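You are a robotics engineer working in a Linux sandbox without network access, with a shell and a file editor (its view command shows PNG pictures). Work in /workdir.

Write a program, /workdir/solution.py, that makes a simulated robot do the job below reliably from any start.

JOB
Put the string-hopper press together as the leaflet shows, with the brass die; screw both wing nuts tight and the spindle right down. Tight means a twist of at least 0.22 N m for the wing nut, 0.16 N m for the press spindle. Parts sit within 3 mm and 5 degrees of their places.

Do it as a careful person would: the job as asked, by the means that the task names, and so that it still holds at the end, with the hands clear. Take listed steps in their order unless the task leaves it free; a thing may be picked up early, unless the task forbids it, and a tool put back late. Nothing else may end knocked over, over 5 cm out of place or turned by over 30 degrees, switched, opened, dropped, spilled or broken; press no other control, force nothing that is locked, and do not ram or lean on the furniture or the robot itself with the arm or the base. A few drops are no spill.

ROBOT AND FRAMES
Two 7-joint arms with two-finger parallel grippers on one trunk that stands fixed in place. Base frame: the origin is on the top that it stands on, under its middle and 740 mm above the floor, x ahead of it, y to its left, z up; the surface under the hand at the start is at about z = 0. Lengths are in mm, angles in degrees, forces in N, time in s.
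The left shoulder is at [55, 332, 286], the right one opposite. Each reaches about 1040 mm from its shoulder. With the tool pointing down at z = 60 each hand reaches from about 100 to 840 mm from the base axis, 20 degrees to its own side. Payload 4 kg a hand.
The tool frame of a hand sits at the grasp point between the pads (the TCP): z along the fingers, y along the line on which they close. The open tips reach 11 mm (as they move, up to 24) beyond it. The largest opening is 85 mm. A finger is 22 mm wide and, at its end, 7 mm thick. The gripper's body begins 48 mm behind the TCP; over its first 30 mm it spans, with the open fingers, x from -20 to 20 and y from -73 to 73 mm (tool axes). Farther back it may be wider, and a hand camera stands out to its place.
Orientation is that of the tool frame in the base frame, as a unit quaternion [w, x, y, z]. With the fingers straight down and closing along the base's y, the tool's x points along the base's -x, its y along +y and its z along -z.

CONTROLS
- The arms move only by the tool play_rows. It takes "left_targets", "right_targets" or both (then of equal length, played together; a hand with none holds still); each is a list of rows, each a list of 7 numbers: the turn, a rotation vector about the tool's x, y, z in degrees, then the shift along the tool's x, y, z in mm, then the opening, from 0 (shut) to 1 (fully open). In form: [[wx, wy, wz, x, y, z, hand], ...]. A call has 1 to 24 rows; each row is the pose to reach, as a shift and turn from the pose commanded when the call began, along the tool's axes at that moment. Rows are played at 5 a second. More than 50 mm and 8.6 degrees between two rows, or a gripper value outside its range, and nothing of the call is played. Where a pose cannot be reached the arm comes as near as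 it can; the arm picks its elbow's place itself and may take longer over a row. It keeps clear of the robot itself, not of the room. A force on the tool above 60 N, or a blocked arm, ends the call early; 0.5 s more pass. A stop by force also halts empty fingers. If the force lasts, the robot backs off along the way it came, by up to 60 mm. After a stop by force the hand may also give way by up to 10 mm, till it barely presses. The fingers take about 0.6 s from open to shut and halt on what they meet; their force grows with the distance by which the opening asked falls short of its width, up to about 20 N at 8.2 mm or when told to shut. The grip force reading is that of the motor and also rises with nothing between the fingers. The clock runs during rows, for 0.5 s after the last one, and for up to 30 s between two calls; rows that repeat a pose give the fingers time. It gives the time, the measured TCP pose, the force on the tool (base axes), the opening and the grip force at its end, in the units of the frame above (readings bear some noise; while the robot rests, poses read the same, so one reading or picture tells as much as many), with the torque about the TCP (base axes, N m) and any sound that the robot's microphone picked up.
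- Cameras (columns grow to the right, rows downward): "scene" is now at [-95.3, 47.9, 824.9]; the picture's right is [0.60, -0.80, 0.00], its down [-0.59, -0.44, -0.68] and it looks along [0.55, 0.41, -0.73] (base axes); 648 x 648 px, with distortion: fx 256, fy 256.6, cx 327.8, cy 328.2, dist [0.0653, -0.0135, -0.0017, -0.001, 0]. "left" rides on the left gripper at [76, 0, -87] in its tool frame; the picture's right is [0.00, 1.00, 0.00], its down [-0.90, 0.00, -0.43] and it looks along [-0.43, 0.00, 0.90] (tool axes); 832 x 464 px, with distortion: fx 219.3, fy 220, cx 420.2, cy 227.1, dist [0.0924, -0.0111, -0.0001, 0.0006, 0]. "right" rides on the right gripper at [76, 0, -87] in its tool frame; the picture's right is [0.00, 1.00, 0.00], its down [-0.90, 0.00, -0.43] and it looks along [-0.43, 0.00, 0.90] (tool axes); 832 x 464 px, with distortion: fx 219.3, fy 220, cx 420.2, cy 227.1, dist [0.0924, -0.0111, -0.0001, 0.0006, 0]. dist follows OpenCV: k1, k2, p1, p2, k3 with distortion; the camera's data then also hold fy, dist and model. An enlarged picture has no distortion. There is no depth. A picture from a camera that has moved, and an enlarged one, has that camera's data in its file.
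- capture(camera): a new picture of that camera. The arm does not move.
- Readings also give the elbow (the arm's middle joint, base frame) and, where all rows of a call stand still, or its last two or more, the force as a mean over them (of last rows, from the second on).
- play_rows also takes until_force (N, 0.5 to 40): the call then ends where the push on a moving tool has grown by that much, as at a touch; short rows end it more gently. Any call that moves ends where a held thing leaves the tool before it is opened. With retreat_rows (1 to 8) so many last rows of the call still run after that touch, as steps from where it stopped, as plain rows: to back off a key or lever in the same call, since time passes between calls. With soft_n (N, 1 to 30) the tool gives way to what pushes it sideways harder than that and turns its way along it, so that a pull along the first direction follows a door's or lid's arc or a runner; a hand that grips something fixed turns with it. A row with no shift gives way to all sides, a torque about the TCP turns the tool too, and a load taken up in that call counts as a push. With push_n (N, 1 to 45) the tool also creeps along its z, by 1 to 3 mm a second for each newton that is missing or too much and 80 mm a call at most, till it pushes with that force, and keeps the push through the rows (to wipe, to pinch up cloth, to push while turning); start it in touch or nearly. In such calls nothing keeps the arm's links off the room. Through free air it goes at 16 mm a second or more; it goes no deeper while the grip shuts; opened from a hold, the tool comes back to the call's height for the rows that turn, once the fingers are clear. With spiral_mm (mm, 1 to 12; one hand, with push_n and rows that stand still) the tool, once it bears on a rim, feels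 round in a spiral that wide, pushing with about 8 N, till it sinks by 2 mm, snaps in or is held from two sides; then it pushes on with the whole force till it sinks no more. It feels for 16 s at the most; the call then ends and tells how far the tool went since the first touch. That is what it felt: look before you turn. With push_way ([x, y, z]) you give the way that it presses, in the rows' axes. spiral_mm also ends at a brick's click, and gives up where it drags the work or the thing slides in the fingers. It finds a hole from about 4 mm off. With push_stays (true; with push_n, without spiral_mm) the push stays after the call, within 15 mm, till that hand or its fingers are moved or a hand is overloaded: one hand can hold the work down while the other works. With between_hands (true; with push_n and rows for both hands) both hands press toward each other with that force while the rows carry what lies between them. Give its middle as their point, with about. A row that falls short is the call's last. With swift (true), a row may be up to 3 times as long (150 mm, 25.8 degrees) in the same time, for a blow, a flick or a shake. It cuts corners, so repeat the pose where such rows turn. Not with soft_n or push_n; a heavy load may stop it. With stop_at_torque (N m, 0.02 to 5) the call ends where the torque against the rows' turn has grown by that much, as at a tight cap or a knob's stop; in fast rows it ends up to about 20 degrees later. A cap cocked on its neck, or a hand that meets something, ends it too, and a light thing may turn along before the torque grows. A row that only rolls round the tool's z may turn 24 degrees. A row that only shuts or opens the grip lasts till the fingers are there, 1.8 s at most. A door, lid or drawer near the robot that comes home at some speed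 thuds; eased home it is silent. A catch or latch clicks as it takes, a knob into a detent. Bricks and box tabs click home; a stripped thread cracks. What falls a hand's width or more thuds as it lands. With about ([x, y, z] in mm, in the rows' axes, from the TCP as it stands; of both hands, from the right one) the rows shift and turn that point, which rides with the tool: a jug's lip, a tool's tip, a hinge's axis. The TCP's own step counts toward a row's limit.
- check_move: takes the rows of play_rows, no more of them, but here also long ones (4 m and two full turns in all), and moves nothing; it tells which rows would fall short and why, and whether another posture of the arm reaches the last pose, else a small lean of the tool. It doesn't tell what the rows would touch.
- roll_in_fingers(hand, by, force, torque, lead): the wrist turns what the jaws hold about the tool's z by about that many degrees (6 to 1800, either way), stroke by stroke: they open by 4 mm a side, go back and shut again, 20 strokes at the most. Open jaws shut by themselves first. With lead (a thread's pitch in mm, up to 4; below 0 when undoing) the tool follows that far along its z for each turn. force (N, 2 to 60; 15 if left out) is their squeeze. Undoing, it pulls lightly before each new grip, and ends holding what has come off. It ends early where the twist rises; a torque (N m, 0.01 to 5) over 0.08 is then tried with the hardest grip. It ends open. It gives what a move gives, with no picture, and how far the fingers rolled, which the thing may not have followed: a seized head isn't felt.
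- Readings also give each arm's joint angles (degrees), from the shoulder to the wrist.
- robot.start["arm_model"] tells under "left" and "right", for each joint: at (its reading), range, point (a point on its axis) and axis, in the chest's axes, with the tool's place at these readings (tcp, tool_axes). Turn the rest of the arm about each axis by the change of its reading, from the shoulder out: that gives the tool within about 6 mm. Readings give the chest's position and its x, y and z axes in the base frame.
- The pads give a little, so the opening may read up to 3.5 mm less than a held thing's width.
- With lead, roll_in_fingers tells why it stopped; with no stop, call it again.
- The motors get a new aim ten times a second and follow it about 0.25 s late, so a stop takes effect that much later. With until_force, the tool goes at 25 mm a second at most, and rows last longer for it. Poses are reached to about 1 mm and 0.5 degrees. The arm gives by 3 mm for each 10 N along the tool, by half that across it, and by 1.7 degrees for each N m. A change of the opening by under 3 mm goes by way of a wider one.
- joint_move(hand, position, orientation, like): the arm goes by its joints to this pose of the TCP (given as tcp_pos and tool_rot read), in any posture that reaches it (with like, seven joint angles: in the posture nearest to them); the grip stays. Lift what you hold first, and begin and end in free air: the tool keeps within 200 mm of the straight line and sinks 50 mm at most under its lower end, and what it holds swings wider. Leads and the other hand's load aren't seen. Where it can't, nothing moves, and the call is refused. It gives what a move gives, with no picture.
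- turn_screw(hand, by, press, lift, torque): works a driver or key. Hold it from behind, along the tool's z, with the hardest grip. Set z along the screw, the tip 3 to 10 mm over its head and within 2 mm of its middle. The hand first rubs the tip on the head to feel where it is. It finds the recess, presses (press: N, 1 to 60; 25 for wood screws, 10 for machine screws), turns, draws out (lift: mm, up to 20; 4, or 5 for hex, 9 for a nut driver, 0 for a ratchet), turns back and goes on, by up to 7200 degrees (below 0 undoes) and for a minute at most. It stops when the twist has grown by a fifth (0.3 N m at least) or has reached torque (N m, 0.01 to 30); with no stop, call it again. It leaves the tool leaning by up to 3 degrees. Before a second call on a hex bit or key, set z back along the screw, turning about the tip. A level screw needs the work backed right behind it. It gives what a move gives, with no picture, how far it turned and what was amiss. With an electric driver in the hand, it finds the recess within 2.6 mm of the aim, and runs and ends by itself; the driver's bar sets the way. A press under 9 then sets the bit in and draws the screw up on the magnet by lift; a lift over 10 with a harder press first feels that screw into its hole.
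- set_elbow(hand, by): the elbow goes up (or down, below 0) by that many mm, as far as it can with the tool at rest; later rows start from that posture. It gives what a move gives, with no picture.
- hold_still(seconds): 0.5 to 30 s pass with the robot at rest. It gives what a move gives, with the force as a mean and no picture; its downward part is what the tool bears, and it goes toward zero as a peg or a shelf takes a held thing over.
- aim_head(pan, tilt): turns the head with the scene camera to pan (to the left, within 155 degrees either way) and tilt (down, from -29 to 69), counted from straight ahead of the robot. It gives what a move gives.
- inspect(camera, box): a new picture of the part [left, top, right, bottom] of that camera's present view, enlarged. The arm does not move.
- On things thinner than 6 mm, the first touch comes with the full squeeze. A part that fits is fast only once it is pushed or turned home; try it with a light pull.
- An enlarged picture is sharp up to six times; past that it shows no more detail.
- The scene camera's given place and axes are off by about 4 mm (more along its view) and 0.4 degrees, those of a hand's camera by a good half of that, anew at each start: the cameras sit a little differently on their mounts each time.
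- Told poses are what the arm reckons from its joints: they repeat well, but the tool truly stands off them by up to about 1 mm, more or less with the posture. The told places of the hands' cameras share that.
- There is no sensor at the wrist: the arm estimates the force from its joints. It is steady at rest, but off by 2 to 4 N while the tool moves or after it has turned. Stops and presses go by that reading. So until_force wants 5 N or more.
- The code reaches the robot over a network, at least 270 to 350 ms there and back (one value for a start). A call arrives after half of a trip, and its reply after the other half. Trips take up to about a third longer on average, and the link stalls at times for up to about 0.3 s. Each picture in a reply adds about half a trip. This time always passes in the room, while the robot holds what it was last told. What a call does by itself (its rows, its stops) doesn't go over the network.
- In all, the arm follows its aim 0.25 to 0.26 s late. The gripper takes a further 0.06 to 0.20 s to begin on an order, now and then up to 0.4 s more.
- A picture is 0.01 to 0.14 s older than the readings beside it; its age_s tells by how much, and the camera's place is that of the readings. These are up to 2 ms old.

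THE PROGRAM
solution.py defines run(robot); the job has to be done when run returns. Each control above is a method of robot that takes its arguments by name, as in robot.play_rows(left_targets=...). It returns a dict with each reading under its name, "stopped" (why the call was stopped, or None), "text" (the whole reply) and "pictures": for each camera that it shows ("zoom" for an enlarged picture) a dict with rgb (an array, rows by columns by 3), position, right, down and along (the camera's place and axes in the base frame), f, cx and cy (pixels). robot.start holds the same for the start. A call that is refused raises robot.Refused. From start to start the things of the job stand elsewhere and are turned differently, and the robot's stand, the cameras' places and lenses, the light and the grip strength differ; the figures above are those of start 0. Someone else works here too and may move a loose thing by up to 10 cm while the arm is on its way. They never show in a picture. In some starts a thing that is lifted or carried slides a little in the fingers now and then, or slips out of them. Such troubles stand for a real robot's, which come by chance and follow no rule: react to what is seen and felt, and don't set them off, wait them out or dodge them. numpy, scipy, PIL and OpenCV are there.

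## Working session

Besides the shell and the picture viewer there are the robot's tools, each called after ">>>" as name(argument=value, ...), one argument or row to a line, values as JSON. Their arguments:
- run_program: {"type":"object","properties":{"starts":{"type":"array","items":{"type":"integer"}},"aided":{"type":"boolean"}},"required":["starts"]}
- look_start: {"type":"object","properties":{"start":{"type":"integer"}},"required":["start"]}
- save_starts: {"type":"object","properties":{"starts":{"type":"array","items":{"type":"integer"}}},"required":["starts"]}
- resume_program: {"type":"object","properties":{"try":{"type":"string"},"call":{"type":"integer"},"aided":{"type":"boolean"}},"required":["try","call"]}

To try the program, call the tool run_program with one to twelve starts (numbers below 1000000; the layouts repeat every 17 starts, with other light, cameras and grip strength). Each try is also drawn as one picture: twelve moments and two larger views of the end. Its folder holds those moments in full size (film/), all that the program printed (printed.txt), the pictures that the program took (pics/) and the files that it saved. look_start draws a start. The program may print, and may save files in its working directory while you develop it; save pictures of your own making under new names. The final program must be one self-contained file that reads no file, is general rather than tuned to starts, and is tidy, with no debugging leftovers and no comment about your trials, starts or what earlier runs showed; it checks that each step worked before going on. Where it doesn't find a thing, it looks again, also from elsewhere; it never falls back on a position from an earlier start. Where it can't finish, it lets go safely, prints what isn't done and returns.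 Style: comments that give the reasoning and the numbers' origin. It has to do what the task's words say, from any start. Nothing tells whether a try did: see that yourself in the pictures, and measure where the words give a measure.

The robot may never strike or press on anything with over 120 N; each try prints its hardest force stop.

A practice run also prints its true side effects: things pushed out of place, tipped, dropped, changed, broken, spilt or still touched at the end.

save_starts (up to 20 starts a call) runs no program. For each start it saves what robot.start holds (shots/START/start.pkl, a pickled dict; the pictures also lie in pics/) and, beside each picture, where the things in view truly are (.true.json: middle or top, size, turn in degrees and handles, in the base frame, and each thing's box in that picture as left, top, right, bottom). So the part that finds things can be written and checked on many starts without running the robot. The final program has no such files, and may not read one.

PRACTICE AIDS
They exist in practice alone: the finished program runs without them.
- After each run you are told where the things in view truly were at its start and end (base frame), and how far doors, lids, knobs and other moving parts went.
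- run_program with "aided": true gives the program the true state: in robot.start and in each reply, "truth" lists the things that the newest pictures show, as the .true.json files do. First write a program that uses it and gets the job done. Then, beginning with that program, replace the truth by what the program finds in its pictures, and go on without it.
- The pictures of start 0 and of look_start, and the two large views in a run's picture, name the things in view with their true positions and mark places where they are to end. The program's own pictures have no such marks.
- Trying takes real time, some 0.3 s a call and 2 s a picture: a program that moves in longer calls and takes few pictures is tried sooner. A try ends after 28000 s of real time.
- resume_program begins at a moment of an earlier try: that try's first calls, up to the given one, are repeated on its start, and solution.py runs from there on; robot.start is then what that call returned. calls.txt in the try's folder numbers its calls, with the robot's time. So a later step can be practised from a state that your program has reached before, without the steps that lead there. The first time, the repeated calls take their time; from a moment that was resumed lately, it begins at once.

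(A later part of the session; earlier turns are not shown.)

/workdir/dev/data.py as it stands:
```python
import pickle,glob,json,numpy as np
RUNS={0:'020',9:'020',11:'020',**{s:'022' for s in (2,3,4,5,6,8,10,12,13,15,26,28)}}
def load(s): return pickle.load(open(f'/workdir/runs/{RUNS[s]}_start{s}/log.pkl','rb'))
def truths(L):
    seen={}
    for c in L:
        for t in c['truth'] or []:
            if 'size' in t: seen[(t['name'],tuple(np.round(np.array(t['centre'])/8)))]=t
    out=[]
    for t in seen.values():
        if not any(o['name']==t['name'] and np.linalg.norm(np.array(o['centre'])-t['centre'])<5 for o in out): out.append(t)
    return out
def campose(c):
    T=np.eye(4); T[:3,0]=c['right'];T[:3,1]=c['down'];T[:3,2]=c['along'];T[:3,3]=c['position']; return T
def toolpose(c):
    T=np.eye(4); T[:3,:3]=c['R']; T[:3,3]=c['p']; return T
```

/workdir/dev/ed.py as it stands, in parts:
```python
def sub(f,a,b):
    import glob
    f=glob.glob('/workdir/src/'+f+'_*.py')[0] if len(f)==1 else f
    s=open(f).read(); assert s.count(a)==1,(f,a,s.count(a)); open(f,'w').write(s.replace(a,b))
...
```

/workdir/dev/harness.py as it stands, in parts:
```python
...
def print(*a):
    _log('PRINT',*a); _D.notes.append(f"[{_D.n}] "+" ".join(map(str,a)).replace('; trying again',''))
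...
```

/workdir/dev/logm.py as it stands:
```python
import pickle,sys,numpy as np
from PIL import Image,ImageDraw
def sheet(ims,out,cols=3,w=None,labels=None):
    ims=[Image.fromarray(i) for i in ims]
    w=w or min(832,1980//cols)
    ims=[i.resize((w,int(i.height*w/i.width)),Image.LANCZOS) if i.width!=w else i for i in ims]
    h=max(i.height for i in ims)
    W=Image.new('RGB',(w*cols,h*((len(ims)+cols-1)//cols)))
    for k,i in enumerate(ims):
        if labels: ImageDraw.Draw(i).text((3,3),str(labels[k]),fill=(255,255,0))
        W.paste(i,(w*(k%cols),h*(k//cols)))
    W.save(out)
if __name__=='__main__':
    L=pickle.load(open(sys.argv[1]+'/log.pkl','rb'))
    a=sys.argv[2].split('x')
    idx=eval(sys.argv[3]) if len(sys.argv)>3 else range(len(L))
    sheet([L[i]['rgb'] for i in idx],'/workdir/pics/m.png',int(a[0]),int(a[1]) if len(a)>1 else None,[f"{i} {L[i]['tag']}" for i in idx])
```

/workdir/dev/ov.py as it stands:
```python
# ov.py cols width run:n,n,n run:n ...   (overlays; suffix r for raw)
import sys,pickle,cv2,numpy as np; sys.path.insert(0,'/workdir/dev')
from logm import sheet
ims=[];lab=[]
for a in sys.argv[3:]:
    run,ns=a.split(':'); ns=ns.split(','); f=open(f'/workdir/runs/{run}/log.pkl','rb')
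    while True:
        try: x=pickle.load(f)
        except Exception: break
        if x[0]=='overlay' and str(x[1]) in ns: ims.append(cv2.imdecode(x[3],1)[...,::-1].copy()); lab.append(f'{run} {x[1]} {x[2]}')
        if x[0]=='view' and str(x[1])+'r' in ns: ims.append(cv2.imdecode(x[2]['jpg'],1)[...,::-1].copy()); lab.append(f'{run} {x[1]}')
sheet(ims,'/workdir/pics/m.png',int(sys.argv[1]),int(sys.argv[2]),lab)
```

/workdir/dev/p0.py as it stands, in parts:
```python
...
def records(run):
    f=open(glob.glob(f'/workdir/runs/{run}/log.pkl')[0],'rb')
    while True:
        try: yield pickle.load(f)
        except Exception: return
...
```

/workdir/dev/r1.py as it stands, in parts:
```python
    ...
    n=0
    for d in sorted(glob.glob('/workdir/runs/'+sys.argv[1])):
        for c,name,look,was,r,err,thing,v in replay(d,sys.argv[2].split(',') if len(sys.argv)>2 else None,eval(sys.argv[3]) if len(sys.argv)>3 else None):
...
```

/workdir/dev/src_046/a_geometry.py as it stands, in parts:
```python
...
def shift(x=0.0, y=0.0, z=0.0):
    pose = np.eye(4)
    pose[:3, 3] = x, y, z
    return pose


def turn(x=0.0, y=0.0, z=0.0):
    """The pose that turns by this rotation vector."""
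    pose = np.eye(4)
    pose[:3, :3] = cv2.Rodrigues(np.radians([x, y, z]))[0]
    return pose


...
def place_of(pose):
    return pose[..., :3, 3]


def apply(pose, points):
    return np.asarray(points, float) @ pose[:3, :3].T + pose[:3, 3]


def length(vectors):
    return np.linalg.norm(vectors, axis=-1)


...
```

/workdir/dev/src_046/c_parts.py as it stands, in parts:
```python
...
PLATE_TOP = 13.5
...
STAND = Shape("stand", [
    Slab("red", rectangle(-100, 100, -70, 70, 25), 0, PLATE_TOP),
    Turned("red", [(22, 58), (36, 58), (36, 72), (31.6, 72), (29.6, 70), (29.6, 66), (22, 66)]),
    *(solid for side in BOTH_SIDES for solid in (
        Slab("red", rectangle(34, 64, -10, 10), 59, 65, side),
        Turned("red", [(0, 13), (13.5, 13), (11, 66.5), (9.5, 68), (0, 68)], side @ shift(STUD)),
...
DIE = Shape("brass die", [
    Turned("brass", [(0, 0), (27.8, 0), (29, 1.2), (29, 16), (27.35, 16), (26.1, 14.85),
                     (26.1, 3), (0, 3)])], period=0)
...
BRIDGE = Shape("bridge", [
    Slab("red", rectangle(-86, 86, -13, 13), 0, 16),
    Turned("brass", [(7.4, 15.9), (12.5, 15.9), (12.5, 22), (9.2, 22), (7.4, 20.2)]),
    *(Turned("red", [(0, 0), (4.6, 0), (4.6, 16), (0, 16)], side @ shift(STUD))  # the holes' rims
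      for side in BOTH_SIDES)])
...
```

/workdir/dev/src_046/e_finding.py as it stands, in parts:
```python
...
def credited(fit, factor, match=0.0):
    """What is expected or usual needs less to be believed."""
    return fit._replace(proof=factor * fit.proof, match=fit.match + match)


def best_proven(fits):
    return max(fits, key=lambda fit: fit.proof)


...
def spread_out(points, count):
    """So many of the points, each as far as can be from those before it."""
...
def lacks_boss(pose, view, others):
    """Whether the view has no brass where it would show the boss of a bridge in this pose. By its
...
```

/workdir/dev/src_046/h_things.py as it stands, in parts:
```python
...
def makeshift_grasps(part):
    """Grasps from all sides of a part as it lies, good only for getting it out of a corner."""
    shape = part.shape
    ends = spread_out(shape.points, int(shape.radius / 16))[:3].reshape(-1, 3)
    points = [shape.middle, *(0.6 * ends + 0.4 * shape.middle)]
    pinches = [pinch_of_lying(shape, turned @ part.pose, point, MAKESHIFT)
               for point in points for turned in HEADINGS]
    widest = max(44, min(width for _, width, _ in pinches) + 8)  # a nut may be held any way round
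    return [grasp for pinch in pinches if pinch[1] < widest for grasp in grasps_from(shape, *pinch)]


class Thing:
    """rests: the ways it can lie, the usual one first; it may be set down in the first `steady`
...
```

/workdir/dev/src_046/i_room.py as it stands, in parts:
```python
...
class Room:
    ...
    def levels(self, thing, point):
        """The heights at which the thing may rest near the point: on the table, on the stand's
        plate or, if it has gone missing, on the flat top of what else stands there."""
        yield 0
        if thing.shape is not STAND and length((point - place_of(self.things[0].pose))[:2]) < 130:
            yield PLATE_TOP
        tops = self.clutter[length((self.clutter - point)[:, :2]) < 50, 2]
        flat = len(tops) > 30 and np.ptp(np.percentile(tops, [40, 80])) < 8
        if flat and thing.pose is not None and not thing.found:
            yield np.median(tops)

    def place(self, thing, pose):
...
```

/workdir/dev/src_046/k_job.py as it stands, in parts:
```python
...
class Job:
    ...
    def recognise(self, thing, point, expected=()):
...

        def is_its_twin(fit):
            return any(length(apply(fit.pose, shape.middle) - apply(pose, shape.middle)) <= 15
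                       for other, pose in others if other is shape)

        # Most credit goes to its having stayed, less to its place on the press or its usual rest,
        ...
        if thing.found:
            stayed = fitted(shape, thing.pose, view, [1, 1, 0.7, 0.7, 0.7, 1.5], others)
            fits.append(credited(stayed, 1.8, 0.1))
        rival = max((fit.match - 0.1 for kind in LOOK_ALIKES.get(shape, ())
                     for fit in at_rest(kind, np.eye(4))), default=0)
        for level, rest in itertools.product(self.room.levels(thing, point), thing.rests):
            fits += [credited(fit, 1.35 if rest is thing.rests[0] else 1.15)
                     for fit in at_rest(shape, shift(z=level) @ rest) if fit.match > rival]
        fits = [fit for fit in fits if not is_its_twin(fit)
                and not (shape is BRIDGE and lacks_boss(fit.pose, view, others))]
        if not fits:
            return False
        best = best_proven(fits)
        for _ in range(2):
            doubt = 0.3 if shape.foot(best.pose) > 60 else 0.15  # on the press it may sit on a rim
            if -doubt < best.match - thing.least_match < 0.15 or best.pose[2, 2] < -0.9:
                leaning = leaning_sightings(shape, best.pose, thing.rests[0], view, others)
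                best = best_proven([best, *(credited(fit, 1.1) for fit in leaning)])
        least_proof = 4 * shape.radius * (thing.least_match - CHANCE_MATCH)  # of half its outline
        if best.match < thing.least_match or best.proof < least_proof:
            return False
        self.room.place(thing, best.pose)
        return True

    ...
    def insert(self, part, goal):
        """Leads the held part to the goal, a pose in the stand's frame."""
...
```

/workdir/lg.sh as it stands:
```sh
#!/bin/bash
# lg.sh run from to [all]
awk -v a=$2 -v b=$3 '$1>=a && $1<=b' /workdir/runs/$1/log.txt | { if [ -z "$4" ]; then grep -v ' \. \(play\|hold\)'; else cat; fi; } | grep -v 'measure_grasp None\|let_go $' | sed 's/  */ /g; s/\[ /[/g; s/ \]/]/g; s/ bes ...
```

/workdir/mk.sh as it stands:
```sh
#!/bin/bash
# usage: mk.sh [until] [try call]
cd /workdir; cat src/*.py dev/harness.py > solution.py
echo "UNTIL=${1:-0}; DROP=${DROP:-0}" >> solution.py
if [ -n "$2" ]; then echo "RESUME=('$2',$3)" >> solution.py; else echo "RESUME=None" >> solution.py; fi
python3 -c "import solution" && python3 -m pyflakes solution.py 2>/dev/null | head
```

View /workdir/pics/twins.png

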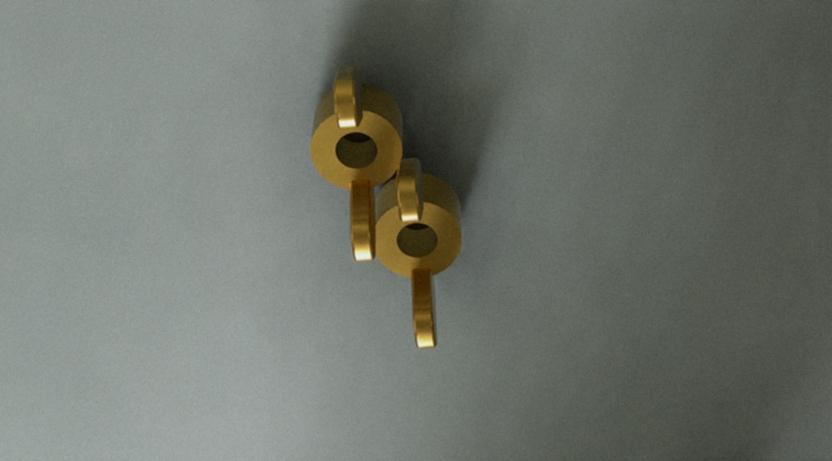

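```bash
cd /workdir && cat > /tmp/t2.py <<'EOF'
exec(open('/workdir/dev/p0.py').read())
last=None
for x in records('045_start300'):
    if x[0]=='view' and x[1]<520:
        s=[(t['found'],None if t['pose'] is None else tuple(place_of(t['pose']).round().tolist())) for t in x[-1]['things'][5:7]] if x[-1] else None
        tr=[(t['centre'],t['yaw'],t['tilt']) for t in x[-2] if t['name']=='wing nut']
        if s!=last: print(x[1],s,tr)
        last=s
EOF
python3 /tmp/t2.py
```

```text
9 [(False, None), (False, None)] [([225.0, 556.0, 12.0], -143.0, 0), ([185.0, 433.0, 12.0], 24.0, 0)]
24 [(True, (186.0, 435.0, -0.0)), (False, None)] [([225.0, 556.0, 12.0], -143.0, 0), ([185.0, 433.0, 12.0], 24.0, 0)]
47 [(True, (186.0, 435.0, -0.0)), (True, (225.0, 556.0, -0.0))] [([225.0, 556.0, 12.0], -143.0, 0), ([185.0, 433.0, 12.0], 24.0, 0)]
428 [(True, (185.0, 434.0, -0.0)), (True, (225.0, 556.0, -0.0))] [([223.0, 559.0, 12.0], -117.0, 0), ([185.0, 433.0, 12.0], 24.0, 0)]
443 [(False, (262.0, 591.0, 0.0)), (True, (225.0, 556.0, -0.0))] [([223.0, 561.0, 12.0], -122.0, 0), ([205.0, 523.0, 9.0], 125.0, 90)]
455 [(True, (223.0, 561.0, -1.0)), (True, (225.0, 556.0, -0.0))] [([223.0, 561.0, 12.0], -122.0, 0), ([205.0, 523.0, 9.0], 125.0, 90)]
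464 [(False, (223.0, 561.0, -1.0)), (True, (225.0, 556.0, -0.0))] [([223.0, 561.0, 12.0], -122.0, 0), ([205.0, 523.0, 9.0], 125.0, 90)]
477 [(True, (215.0, 531.0, 8.0)), (True, (225.0, 556.0, -0.0))] [([223.0, 561.0, 12.0], -122.0, 0), ([205.0, 523.0, 9.0], 125.0, 90)]
480 [(True, (214.0, 530.0, 8.0)), (True, (225.0, 556.0, -0.0))] [([223.0, 561.0, 12.0], -122.0, 0), ([205.0, 523.0, 9.0], 125.0, 90)]
492 [(False, (214.0, 530.0, 8.0)), (True, (225.0, 556.0, -0.0))] [([223.0, 561.0, 12.0], -123.0, 0), ([219.0, 536.0, 12.0], 58.0, 0)]
498 [(False, (220.0, 537.0, -0.0)), (True, (225.0, 556.0, -0.0))] [([223.0, 561.0, 12.0], -123.0, 0), ([219.0, 536.0, 12.0], 58.0, 0)]
504 [(False, (219.0, 537.0, -2.0)), (True, (225.0, 556.0, -0.0))] [([223.0, 561.0, 12.0], -123.0, 0), ([219.0, 536.0, 12.0], 58.0, 0)]
511 [(False, (220.0, 536.0, -2.0)), (True, (225.0, 556.0, -0.0))] [([223.0, 561.0, 12.0], -123.0, 0), ([219.0, 536.0, 12.0], 58.0, 0)]
517 [(False, (219.0, 537.0, -2.0)), (True, (225.0, 556.0, -0.0))] [([223.0, 561.0, 12.0], -123.0, 0), ([219.0, 536.0, 12.0], 58.0, 0)]
```

```bash
cd /workdir && cat dev/ed.py && python3 - <<'EOF'
import sys; sys.path.insert(0,'dev')
from ed import sub
sub('h',"""    ends = spread_out(shape.points, int(shape.radius / 16))[:3].reshape(-1, 3)
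""","""    ends = spread_out(shape.points, 3 if shape.radius > 50 else 2)
""")
sub('k',"""        def is_its_twin(fit):
            return any(length(apply(fit.pose, shape.middle) - apply(pose, shape.middle)) <= 15
                       for other, pose in others if other is shape)
""","""        def plausible(fit):
            twins = [apply(pose, shape.middle) for other, pose in others if other is shape]
            return (all(length(apply(fit.pose, shape.middle) - twin) > 15 for twin in twins)
                    and not (shape is BRIDGE and lacks_boss(fit.pose, view, others)))
""")
sub('k',"""        fits = [fit for fit in fits if not is_its_twin(fit)
                and not (shape is BRIDGE and lacks_boss(fit.pose, view, others))]
""","""        fits = list(filter(plausible, fits))
""")
sub('k',"""                best = best_proven([best, *(credited(fit, 1.1) for fit in leaning)])
""","""                leaning = [credited(fit, 1.1) for fit in leaning if plausible(fit)]
                best = best_proven([best, *leaning])
""")
sub('i',"""        plate or, if it has gone missing, on the flat top of what else stands there.\"\"\"
        yield 0
        if thing.shape is not STAND and length((point - place_of(self.things[0].pose))[:2]) < 130:
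            yield PLATE_TOP
        tops = self.clutter[length((self.clutter - point)[:, :2]) < 50, 2]
        flat = len(tops) > 30 and np.ptp(np.percentile(tops, [40, 80])) < 8
        if flat and thing.pose is not None and not thing.found:
            yield np.median(tops)
""","""        plate or, if it has gone missing, across its seat or on the flat top of something else.\"\"\"
        missing = thing.pose is not None and not thing.found
        yield 0
        if thing.shape is not STAND and length((point - place_of(self.things[0].pose))[:2]) < 130:
            yield PLATE_TOP
            if missing and thing.entry < 15:  # the other parts' seats are deep inside
                yield thing.seat[2, 3] + 3
        tops = self.clutter[length((self.clutter - point)[:, :2]) < 50, 2]
        if missing and len(tops) > 30 and np.ptp(np.percentile(tops, [40, 80])) < 8:
            yield np.median(tops)
""")
EOF
(time python3 dev/r1.py 045_start21 barrel "range(400,660)") 2>&1 | tail -30
```

```text
def sub(f,a,b):
    import glob
    f=glob.glob('/workdir/src/'+f+'_*.py')[0] if len(f)==1 else f
    s=open(f).read(); assert s.count(a)==1,(f,a,s.count(a)); open(f,'w').write(s.replace(a,b))
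def span(f,a,b,new):
    import glob
    f=glob.glob('/workdir/src/'+f+'_*.py')[0] if len(f)==1 else f
    s=open(f).read(); assert s.count(a)==1,(f,a,s.count(a)); i=s.index(a); j=s.index(b,i+1) if b else len(s)
    open(f,'w').write(s[:i]+new+s[j:])
045_start21 442 barrel look False -> True [ 0.7 -0.2 -0.9] 71 109
045_start21 444 barrel scan False -> True [ 0.7 -0.3 -0.9] 71 71
045_start21 461 barrel look False -> True [-1.6 -2.5 -2.8] 71 70
045_start21 463 barrel scan False -> True [ 0.5 -0.6 -1.1] 71 109
045_start21 514 barrel look False -> True [ 1.2 -0.1 -1.5] 71 108
045_start21 564 barrel look False -> True [-0.1 -0.3 -0.6] 71 71
045_start21 592 barrel look False -> True [ 0.5 -0.   0. ] 71 108
045_start21 595 barrel scan False -> True [ 0.4  0.  -0.1] 71 108
045_start21 646 barrel scan True -> False
74 calls

real	1m1.915s
user	1m1.576s
sys	0m0.248s
```

```bash
cd /workdir && ./mk.sh 2 045_start21 397 && ls runs/*/log.pkl | wc -l && (nohup sh -c 'python3 dev/r1.py "045_*"; python3 dev/r1.py "043_*"' > /tmp/replay.txt 2>&1 &)
```

```text
106
```

>>> resume_program(
  try="045_start21",
  call=403,
  aided=true,
)

```text
start 21: the program ran to its end; ended at 686 s after 70 calls; force stops 0; side effects: none; picture: runs/047_start21/film.png
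truly, at the start (base frame, mm): press stand middle [235.0, -215.0, 97.0], turned 89.0 degrees; brass die middle [370.0, -481.0, 8.0], turned 74.0 degrees; press barrel middle [388.0, -172.0, 28.0], turned -55.0 degrees; press bridge middle [81.0, -189.0, 11.0], turned -124.0 degrees; wing nut middle [398.0, -54.0, 12.0], turned 22.0 degrees; wing nut middle [328.0, -32.0, 12.0], turned 178.0 degrees; press spindle middle [253.0, 18.0, 12.0], turned 158.0 degrees; oil cup middle [368.0, -569.0, 14.0], turned 65.0 degrees; oil cup middle [369.0, -659.0, 14.0], turned 100.0 degrees; oil cup middle [290.0, -653.0, 14.0], turned 90.0 degrees; oil cup middle [282.0, -564.0, 14.0], turned 120.0 degrees; oil cup middle [212.0, -649.0, 14.0], turned 75.0 degrees; lamp foot middle [255.0, -800.0, 115.0], turned 90.0 degrees; small bead middle [125.0, -680.0, 7.0], turned 90.0 degrees; brown mailer left inner wall middle [290.0, 86.0, 2.0], turned to -0.0 degrees (shut 90.0, open 0.0); brown mailer left front ear middle [376.0, 163.0, 2.0], turned to -0.0 degrees (shut 90.0, open 0.0)
truly, at the end (base frame, mm): press stand middle [235.0, -215.0, 97.0], turned 89.0 degrees; brass die middle [234.0, -216.0, 74.0], turned -170.0 degrees; press barrel middle [234.0, -216.0, 97.0], turned -23.0 degrees; wooden piston middle [183.0, -510.0, 36.0], turned 76.0 degrees; press bridge middle [81.0, -189.0, 11.0], turned -124.0 degrees; wing nut middle [398.0, -54.0, 12.0], turned 22.0 degrees; wing nut middle [328.0, -32.0, 12.0], turned 178.0 degrees; press spindle middle [253.0, 18.0, 12.0], turned 158.0 degrees; spindle holder middle [155.0, -55.0, 26.0], turned 90.0 degrees; brown mailer middle [290.0, 280.0, 2.0], turned 90.0 degrees; brown mailer front wall middle [377.0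, 280.0, 2.0], turned to -0.0 degrees (shut 90.0, open 0.0); brown mailer right outer wall middle [290.0, 407.0, 2.0], turned to -0.0 degrees (shut 90.0, open 0.0); brown mailer right front ear middle [376.0, 397.0, 2.0], turned to -0.0 degrees (shut 90.0, open 0.0); brown mailer right wall top middle [290.0, 440.0, 2.0], turned to -0.0 degrees (shut 90.0, open 0.0); brown mailer back wall middle [203.0, 280.0, 2.0], turned to -0.0 degrees (shut 90.0, open 0.0); brown mailer right back ear middle [204.0, 397.0, 2.0], turned to 0.0 degrees (shut 90.0, open 0.0)
truly, parts that move: brown mailer left inner wall turns from 90 (shut) to 0 (open) degrees: -0 at the start, -0 to -0 on the way, -0 at the end; brown mailer left front ear turns from 90 (shut) to 0 (open) degrees: -0 at the start, -0 to -0 on the way, -0 at the end; brown mailer front wall turns from 90 (shut) to 0 (open) degrees: -0 at the start, -0 to -0 on the way, -0 at the end; brown mailer right outer wall turns from 90 (shut) to 0 (open) degrees: -0 at the start, -0 to -0 on the way, -0 at the end; brown mailer right front ear turns from 90 (shut) to 0 (open) degrees: -0 at the start, -0 to -0 on the way, -0 at the end; brown mailer right wall top turns from 90 (shut) to 0 (open) degrees: -0 at the start, -0 to -0 on the way, -0 at the end; brown mailer back wall turns from 90 (shut) to 0 (open) degrees: -0 at the start, -0 to -0 on the way, -0 at the end; brown mailer right back ear turns from 90 (shut) to 0 (open) degrees: 0 at the start, 0 to 0 on the way, 0 at the end
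[467] Not done: piston, bridge, wing nut, wing nut, spindle cpu 21 mem 157
```

```bash
cd /workdir && ./mk.sh 6 045_start300 430; cat /tmp/replay.txt
```

```text
045_start21 442 barrel look False -> True [ 0.7 -0.2 -0.9] 71 109
045_start21 444 barrel scan False -> True [ 0.7 -0.3 -0.9] 71 71
045_start21 461 barrel look False -> True [-1.6 -2.5 -2.8] 71 70
045_start21 463 barrel scan False -> True [ 0.5 -0.6 -1.1] 71 109
045_start21 514 barrel look False -> True [ 1.2 -0.1 -1.5] 71 108
045_start21 564 barrel look False -> True [-0.1 -0.3 -0.6] 71 71
045_start21 592 barrel look False -> True [ 0.5 -0.   0. ] 71 108
045_start21 595 barrel scan False -> True [ 0.4  0.  -0.1] 71 108
045_start21 646 barrel scan True -> False
045_start21 691 barrel scan False -> True [ 0.5  0.  -0. ] 71 109
045_start21 744 barrel look True -> True [ 35.4  -8.1 -59.1] 71 70
045_start21 782 barrel scan False -> True [ 0.8 -0.  -0. ] 71 109
045_start21 833 barrel look True -> True [ 35.   -8.2 -59.2] 71 70
045_start21 864 barrel scan False -> True [ 0.7  1.2 -0.6] 71 105
045_start21 909 barrel scan False -> True [0.7 1.2 0. ] 71 75
045_start21 916 barrel look True -> True [ 34.9  -8.2 -58.7] 71 70
045_start21 925 barrel scan False -> True [ 0.2 -0.1 -0.3] 71 72
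045_start21 980 barrel scan False -> True [-38.4  -8.3 -80. ] 71 87
045_start21 994 barrel look True -> True [ 34.3  -8.2 -57.8] 71 70
045_start21 1011 barrel scan False -> True [1.  0.1 0.2] 71 108
045_start21 1062 barrel look True -> True [ 34.   -7.8 -57.5] 71 70
045_start21 1123 barrel look True -> True [ 33.4  -7.7 -56.4] 71 70
045_start21 1166 barrel scan False -> True [0.5 0.7 0.6] 71 73
045_start21 1172 barrel look True -> True [ 33.3  -7.7 -56.1] 71 70
045_start21 1216 barrel look True -> True [ 33.2  -7.8 -55.8] 71 70
045_start21 1238 barrel look True -> True [ 33.   -7.7 -55.6] 71 70
045_start21 1246 barrel scan False -> True [ 0.5  1.3 -0.2] 71 75
045_start21 1253 barrel look True -> True [ 32.7  -7.4 -55.3] 71 70
045_start21 1258 barrel look True -> True [ 32.6  -7.5 -55.1] 71 70
045_start21 1361 barrel look True -> True [ 32.5  -7.2 -54.9] 71 70
045_start21 1363 barrel look True -> True [ 32.4  -7.2 -54.6] 71 70
045_start21 1460 barrel look True -> True [ 32.7  -7.9 -54.4] 71 70
045_start21 1497 barrel scan False -> True [ 0.9  0.1 -0. ] 71 109
045_start21 1545 barrel look True -> True [ 32.4  -7.4 -54.6] 71 70
045_start21 1575 barrel scan False -> True [ 0.8 -0.  -0. ] 71 108
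045_start21 1626 barrel look True -> True [ 32.1  -7.3 -54.7] 71 70
045_start21 1651 barrel scan False -> True [ 0.9  0.2 -0.2] 71 108
045_start21 1652 barrel scan False -> True [ 1.  -0.  -0.2] 71 109
045_start21 1697 barrel scan False -> True [0.5 1.2 0.4] 71 75
045_start21 1704 barrel look True -> True [ 32.2  -7.6 -54.5] 71 70
045_start21 1720 barrel scan False -> True [1.1 0.2 0.1] 71 108
045_start21 1772 barrel look True -> True [ 32.2  -7.3 -54. ] 71 70
045_start21 1781 barrel scan False -> True [0.7 0.2 0.3] 71 108
045_start21 1782 barrel scan False -> True [ 0.2  1.4 -0.8] 71 105
045_start21 1826 barrel scan False -> True [0.6 0.4 1. ] 71 71
045_start21 1833 barrel look True -> True [ 32.2  -7.4 -54.2] 71 70
045_start21 1870 barrel scan True -> False
045_start21 1899 barrel scan True -> True [-37.8  -8.3 -77.8] 71 94
045_start21 1989 barrel scan False -> True [ 0.8 -0.1 -0.1] 71 109
045_start21 2118 barrel scan False -> True [-1.4 -2.4 -2.8] 71 70
45_start300 340 bridge look True -> True [-0.   0.7  5.4] 180 178
45_start300 372 bridge scan False -> True [ 0.5  0.3 -3.2] 0 3
45_start300 445 wing nut scan True -> False
45_start302 115 brass die scan True -> False
45_start302 122 brass die look True -> True [ 178.7 -139.3   -1.3] 30 73
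45_start302 150 brass die scan True -> False
45_start302 278 brass die look True -> True [ 201.  -157.7    7.3] 30 82
45_start302 338 brass die scan True -> False
45_start304 42 spindle scan True -> True [ 1.9 -2.6 -0.9] 96 96
```

>>> resume_program(
  try="045_start300",
  call=486,
  aided=true,
)

```text
start 300: the program ran to its end; ended at 1329 s after 223 calls; force stops 0; side effects: none; picture: runs/048_start300/film.png
truly, at the start (base frame, mm): press stand middle [398.0, 497.0, 97.0], turned 59.0 degrees; brass die middle [335.0, 708.0, 8.0], turned 60.0 degrees; press barrel middle [430.0, 744.0, 28.0], turned 134.0 degrees; wooden piston middle [255.0, 638.0, 36.0], turned -110.0 degrees; press bridge middle [463.0, 370.0, 11.0], turned 41.0 degrees; wing nut middle [225.0, 556.0, 12.0], turned -143.0 degrees; wing nut middle [185.0, 433.0, 12.0], turned 24.0 degrees; press spindle middle [247.0, 411.0, 35.0], turned 52.0 degrees; leaflet middle [218.0, -91.0, 133.0], turned -135.0 degrees; brown mailer tuck flap middle [130.0, 39.0, 2.0], turned to -0.0 degrees (shut 90.0, open 0.0); brown mailer left lid wing middle [149.0, 172.0, 2.0], turned to 0.0 degrees (shut 90.0, open 0.0); leaflet middle [608.0, 310.0, 133.0], turned -134.0 degrees; spindle holder middle [284.0, 360.0, 26.0], turned -135.0 degrees
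truly, at the end (base frame, mm): press stand middle [398.0, 497.0, 97.0], turned 60.0 degrees; brass die middle [397.0, 497.0, 74.0], turned -62.0 degrees; press barrel middle [396.0, 497.0, 97.0], turned 142.0 degrees; wooden piston middle [396.0, 497.0, 105.0], turned 158.0 degrees; press bridge middle [398.0, 497.0, 180.0], turned -121.0 degrees; wing nut middle [361.0, 435.0, 197.0], turned 68.0 degrees; wing nut middle [434.0, 559.0, 197.0], turned 85.0 degrees; press spindle middle [247.0, 411.0, 35.0], turned 52.0 degrees; spindle holder middle [284.0, 360.0, 26.0], turned -135.0 degrees; leaflet middle [608.0, 310.0, 133.0], turned -134.0 degrees; leaflet middle [218.0, -91.0, 133.0], turned -135.0 degrees; star die middle [591.0, 583.0, 8.0], turned 45.0 degrees
truly, parts that move: brown mailer tuck flap turns from 90 (shut) to 0 (open) degrees: -0 at the start, -0 to -0 on the way, -0 at the end; brown mailer left lid wing turns from 90 (shut) to 0 (open) degrees: 0 at the start, 0 to 0 on the way, 0 at the end; brown mailer left inner wall turns from 90 (shut) to 0 (open) degrees: 0 at the start, 0 to 0 on the way, 0 at the end; brown mailer left wall top turns from 90 (shut) to 0 (open) degrees: 0 at the start, 0 to 0 on the way, 0 at the end; brown mailer left front ear turns from 90 (shut) to 0 (open) degrees: -0 at the start, -0 to -0 on the way, -0 at the end; brown mailer left outer wall turns from 90 (shut) to 0 (open) degrees: -0 at the start, -0 to -0 on the way, -0 at the end; brown mailer left back ear turns from 90 (shut) to 0 (open) degrees: 0 at the start, 0 to 0 on the way, 0 at the end
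[554] wing nut: it is not where it was | [653] Not done: spindle cpu 68 mem 303
```

```bash
cd /workdir; tail -n +61 /tmp/replay.txt | cut -c1-100 | tail -40; ./lg.sh 045_start302 90 420 | grep "PRINT\|next_move\|True\|pick" | cut -c1-200 | head -30; python3 dev/ov.py 3 420 045_start302:115,122,150,278,338
```

```text
43_start307 651 wing nut scan False -> True [ 0.7 -0.6  0.3] 0 0
43_start307 653 wing nut scan False -> True [ 0.7 -0.6  0.2] 0 0
43_start307 663 wing nut scan False -> True [ 0.6 -0.1 -0.9] 0 0
43_start307 665 wing nut scan False -> True [ 0.5 -0.  -1. ] 0 0
43_start307 716 wing nut scan False -> True [ 0.9 -0.7  0. ] 0 0
43_start307 718 wing nut scan False -> True [ 0.8 -0.5 -0.6] 0 0
43_start307 727 wing nut scan False -> True [ 1.1 -0.5 -0. ] 0 0
43_start309 224 piston look True -> True [ 2.  -1.  -2.8] 100 100
43_start309 598 spindle scan True -> True [ 13.1 -11.7 -25.8] 142 100
43_start309 606 spindle look True -> True [ 12.8  -6.  -20.3] 142 98
43_start309 712 spindle scan True -> False
43_start309 779 spindle scan True -> True [-393.6  361.2   12.2] 135 3
43_start309 983 spindle scan True -> True [  8.   -3.8 -21. ] 135 96
43_start309 988 spindle look True -> True [  8.3  -4.  -21.2] 135 96
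43_start309 1014 spindle look True -> True [  7.9  -4.1 -21.2] 135 96
43_start309 1019 spindle look True -> True [  8.2  -3.8 -21. ] 135 96
43_start309 1025 spindle look True -> True [  8.6  -3.9 -20.9] 135 96
43_start309 1031 spindle look True -> True [  8.6  -1.8 -18. ] 135 102
43_start309 1036 spindle look True -> True [  8.3  -1.6 -17.3] 135 102
43_start309 1042 spindle look True -> True [  8.4  -3.8 -21.5] 135 95
43_start309 1047 spindle look True -> True [  8.2  -3.7 -21.2] 135 96
43_start309 1049 spindle look True -> True [  8.2  -3.8 -20.7] 135 97
43_start309 1055 spindle look True -> True [  8.9  -3.8 -21.7] 135 95
43_start309 1076 spindle scan True -> True [  8.7  -3.8 -21.2] 135 95
43_start309 1081 spindle look True -> True [  9.   -3.9 -22.3] 135 94
43_start309 1086 spindle look True -> True [  8.2  -4.1 -22.1] 135 94
43_start309 1091 spindle look True -> True [  8.2  -3.9 -21.2] 135 96
43_start309 1117 spindle look True -> True [  8.4  -4.  -21.1] 135 96
43_start309 1122 spindle look True -> True [  8.1  -3.9 -21.3] 135 96
43_start309 1128 spindle look True -> True [  9.   -3.7 -22.1] 135 94
43_start309 1134 spindle look True -> True [  8.6  -3.7 -21.1] 135 98
43_start309 1139 spindle look True -> True [  8.4  -1.7 -17.1] 135 103
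43_start309 1145 spindle look True -> True [  8.5  -3.6 -21.3] 135 96
43_start309 1150 spindle look True -> True [  8.2  -3.7 -21.5] 135 96
43_start309 1152 spindle look True -> True [  8.2  -3.7 -21.6] 135 96
43_start309 1161 spindle scan False -> True [  9.   -3.9 -21.7] 135 95
43_start309 1162 spindle scan True -> True [  8.8  -3.6 -19.5] 135 99
43_start309 1171 spindle scan False -> True [-1.4 -1.   4.9] 135 39
43_start309 1182 spindle scan True -> False
883 calls
 115 158.0 recognise -> brass die True [369.5 314.6 27.2] h-133.8 l77.9 m0.65 s0.96 p143 n18 | true [185. 447. 21.] y-11.0 t30 err [177.9 -139. 0.9]
 117 158.0 next_move -> left w58 c0.0 [356.1 299.8 43.1] h47.5 l177.1 => [364.7 555.6 89.6] h126.9 l105.2 True
 117 158.0 pick brass die w58 [356.1 299.8 43.1] h47.5 l177.1
 122 175.3 recognise -> brass die True [369.2 313.5 18.6] h-133.4 l73.3 m0.56 s0.94 p111 n19 | true [185. 447. 21.] y-11.0 t30 err [179. -139.1 -0.1]
 125 180.0 PRINT brass die: it is not where it was; trying again
 150 206.4 recognise -> brass die True [376.4 277.1 24.2] h46.7 l80.0 m0.56 s0.87 p94 n18 | true [185. 447. 21.] y-11.0 t30 err [196.7 -164.1 4.6]
 152 206.4 next_move -> left w58 c0.0 [393. 295.3 37.6] h-132.5 l160.0 => [366.2 553.6 93.4] h127.3 l120.2 True
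 152 206.4 pick brass die w58 [393. 295.3 37.6] h-132.5 l160.0
 160 226.8 PRINT brass die: it is not where it was; trying again
 278 385.6 recognise -> brass die True [380.6 283.7 30.3] h-133.9 l98.0 m0.60 s0.85 p111 n17 | true [185. 447. 21.] y-11.0 t30 err [201. -157.5 8.2]
 282 385.6 next_move -> left w58 c0.0 [394. 298.1 40.9] h47.2 l172.0 => [491.7 397. 42.1] h90.0 l180.0 False
 282 385.6 pick brass die w58 [394. 298.1 40.9] h47.2 l172.0
 288 397.5 PRINT brass die: it is not where it was; trying again
 338 456.0 recognise -> brass die True [188.9 445.4 12.5] h52.8 l29.6 m0.79 s1.00 p353 n21 | true [185. 447. 21.] y-11.0 t30 err [0.2 -0.1 -1.5]
 340 456.0 next_move -> left w58 c0.0 [180.8 451.8 40.3] h178.0 l157.2 => [368.1 551.1 95.8] h-52.6 l135.2 True
 340 456.0 pick brass die w58 [180.8 451.8 40.3] h178.0 l157.2
 347 478.4 recognise -> brass die True [188.7 445.8 13.1] h52.7 l29.4 m0.84 s1.00 p403 n11 | true [185. 447. 21.] y-11.0 t30 err [0.1 0.3 -0.8]
 350 482.8 recognise -> brass die True [188.5 445.7 13.3] h52.8 l29.4 m0.86 s1.00 p423 n11 | true [185. 447. 21.] y-11.0 t30 err [-0.2 0.2 -0.7]
 353 488.8 next_move -> left w58 c0.0 [181. 452.9 40.5] h178.5 l157.2 => [367.1 550.8 95.2] h-52.1 l135.3 True
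 371 520.0 recognise -> brass die True [371.6 545.1 65.9] h37.5 l0.1 m0.90 s1.00 p449 n20 | true [372. 545. 74.] y113.0 t0 err [-0.4 0.1 -0.1]
 373 520.0 next_move -> left w51 c0.0 [381.2 787.2 49.8] h45.0 l179.7 => [371.7 545.3 118.4] h67.5 l180.0 True
 373 520.0 pick barrel w51 [381.2 787.2 49.8] h45.0 l179.7
 379 531.4 recognise -> barrel True [381.1 787. -0.3] h-0.0 l0.3 m0.87 s1.00 p378 n7 | true [381. 787. 28.] y99.0 t0 err [0.2 0. -0.3]
 382 535.6 recognise -> barrel True [381. 787.1 -0.3] h-0.0 l0.2 m0.85 s1.00 p359 n8 | true [381. 787. 28.] y99.0 t0 err [0.1 0.2 -0.3]
 385 541.7 next_move -> left w51 c0.0 [381.6 787.4 49.2] h44.6 l179.6 => [372.2 545.1 118.3] h7.1 l179.7 True
 390 549.9 PRINT barrel: TESTDROP; trying again
 397 555.3 recognise -> barrel True [399.4 778.8 -0.2] h0.0 l0.3 m0.83 s1.00 p351 n5 | true [400. 779. 28.] y99.0 t0 err [-0.5 -0.2 -0.2]
 399 555.3 next_move -> left w51 c0.0 [399.6 778.8 49.4] h15.0 l179.7 => [371.7 545.3 118.4] h67.5 l180.0 True
 399 555.3 pick barrel w51 [399.6 778.8 49.4] h15.0 l179.7
 403 562.9 recognise -> barrel True [399.5 778.8 -0.4] h0.0 l0.3 m0.87 s1.00 p376 n8 | true [400. 779. 28.] y99.0 t0 err [-0.4 -0.2 -0.3]
```

View /workdir/pics/m.png

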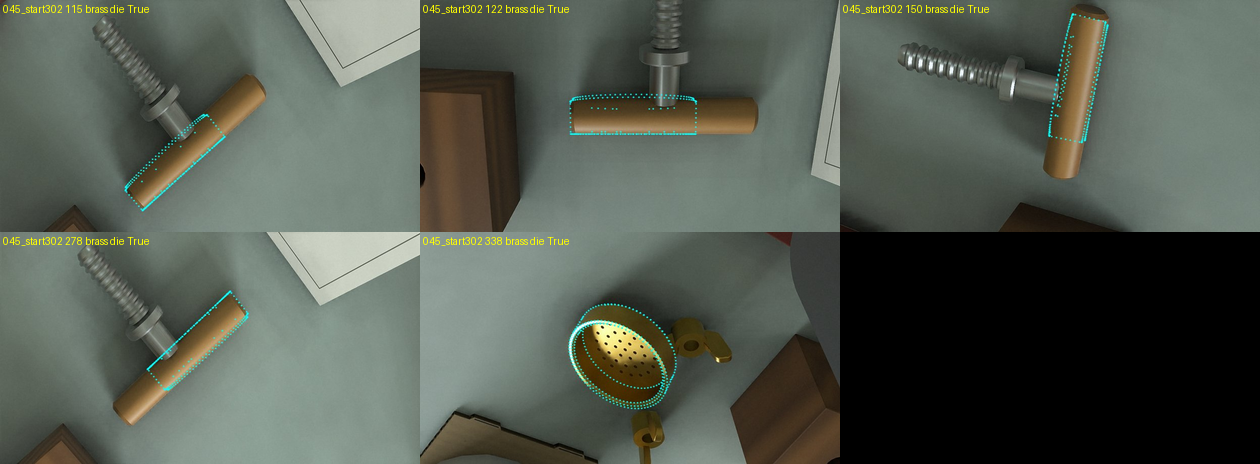

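```bash
cd /workdir && python3 - <<'EOF'
import sys; sys.path.insert(0,'dev')
from ed import sub
sub('h',"""        Thing(DIE, [upright, sideways, upside_down],
              [(shift(z=7), 58), (shift(z=14) @ upside_down, 58)], shift(z=66), entry=6),
""","""        Thing(DIE, [upright, sideways, upside_down, turn(y=28), turn(y=152)],
              [(shift(z=7), 58), (shift(z=14) @ upside_down, 58)], shift(z=66), entry=6, steady=3),
""")
EOF
(time python3 dev/r1.py 045_start302 "brass die") 2>&1 | tail -30;  (time python3 dev/r1.py "04[0-3]*" "brass die") 2>&1 | tail -30
```

```text
45_start302 115 brass die scan True -> False
45_start302 122 brass die look True -> True [ 178.7 -139.3   -1.3] 30 73
45_start302 135 brass die scan False -> True [-1.3  1.1 -2.1] 30 30
45_start302 139 brass die scan False -> True [-1.   0.9 -1.7] 30 30
45_start302 150 brass die scan True -> False
45_start302 195 brass die scan False -> True [-1.5  0.7 -1.9] 30 30
45_start302 196 brass die scan False -> True [-1.3  0.6 -1.7] 30 30
45_start302 208 brass die scan False -> True [-1.8 -0.3 -2.1] 30 30
45_start302 209 brass die scan False -> True [-1.9 -0.4 -2.1] 30 30
45_start302 219 brass die scan False -> True [ 0.2 -0.3 -1.7] 30 30
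45_start302 221 brass die scan False -> True [ 0.1 -0.4 -1.7] 30 30
45_start302 231 brass die scan False -> True [-0.4  0.2 -1.9] 30 30
45_start302 232 brass die scan False -> True [-0.2  0.1 -1.5] 30 30
45_start302 245 brass die scan False -> True [1.2 0.2 0.6] 30 30
45_start302 256 brass die scan False -> True [-0.2 -0.4 -1.3] 30 30
45_start302 257 brass die scan False -> True [-0.3 -0.6 -1.4] 30 30
45_start302 260 brass die scan False -> True [-0.  -0.2 -1.2] 30 30
45_start302 268 brass die scan False -> True [-0.   0.3 -1.1] 30 30
45_start302 269 brass die scan False -> True [ 0.   0.2 -1.4] 30 29
45_start302 278 brass die look True -> True [ 201.  -157.7    7.3] 30 82
45_start302 310 brass die scan False -> True [-1.2  0.6 -1.8] 30 30
45_start302 311 brass die scan False -> True [-1.   0.7 -1.6] 30 30
45_start302 323 brass die scan False -> True [-1.2  0.1 -1.8] 30 30
45_start302 324 brass die scan False -> True [-1.7 -0.2 -2.3] 30 30
45_start302 334 brass die scan False -> True [ 0.2 -0.3 -1.8] 30 30
117 calls

real	1m39.811s
user	1m39.410s
sys	0m0.264s
Traceback (most recent call last):
  File "/workdir/dev/r1.py", line 39, in <module>
    for c,name,look,was,r,err,thing,v in replay(d,sys.argv[2].split(',') if len(sys.argv)>2 else None,eval(sys.argv[3]) if len(sys.argv)>3 else None):
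                                         ~~~~~~^^^^^^^^^^^^^^^^^^^^^^^^^^^^^^^^^^^^^^^^^^^^^^^^^^^^^^^^^^^^^^^^^^^^^^^^^^^^^^^^^^^^^^^^^^^^^^^^^^^^^^
  File "/workdir/dev/r1.py", line 7, in replay
    L=open(d+'/log.txt').read().split('\n'); holds={int(l.split()[0]) for l in L if ' . hold' in l}
      ~~~~^^^^^^^^^^^^^^
FileNotFoundError: [Errno 2] No such file or directory: '/workdir/runs/041_start300/log.txt'

real	0m1.651s
user	0m1.528s
sys	0m0.097s
```

```bash
cd /workdir && sed -i "s#for d in sorted(glob.glob('/workdir/runs/'+sys.argv\[1\])):#for d in sorted(os.path.dirname(f) for f in glob.glob('/workdir/runs/'+sys.argv[1]+'/log.pkl')):#" dev/r1.py && ls runs/*/log.pkl | cut -d/ -f2 | cut -d_ -f1 | uniq -c | tr '\n' ' '; (python3 dev/r1.py "04[0-5]*" "brass die" 2>&1 | grep -v start302 > /tmp/ra.txt &) ; timeout 560 python3 dev/r1.py "03[3-9]*" "brass die" > /tmp/rb.txt 2>&1; tail -20 /tmp/ra.txt; tail -20 /tmp/rb.txt
```

```text
      1 005       1 007       1 008       1 009       1 010       1 011       1 012       1 013       1 014       1 015       1 016       1 017       1 018       1 019       4 020      12 022       1 025       3 026       1 027      12 028      10 031       6 032       6 033      12 036       4 037       3 038       1 039       1 040       3 042       6 043       1 044       6 045       1 047       1 048 033_start59 105 brass die scan False -> True [ 1.  -0.4 -1. ] 17 17
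033_start59 106 brass die scan False -> True [ 0.9 -0.4 -1.1] 17 17
033_start59 109 brass die scan True -> False
116 calls
```

```bash
cd /workdir && sleep 120; cat /tmp/ra.txt; cat src/*.py | awk 'length>100'; DROP=0.85 ./mk.sh
```

```text
(no output)
```

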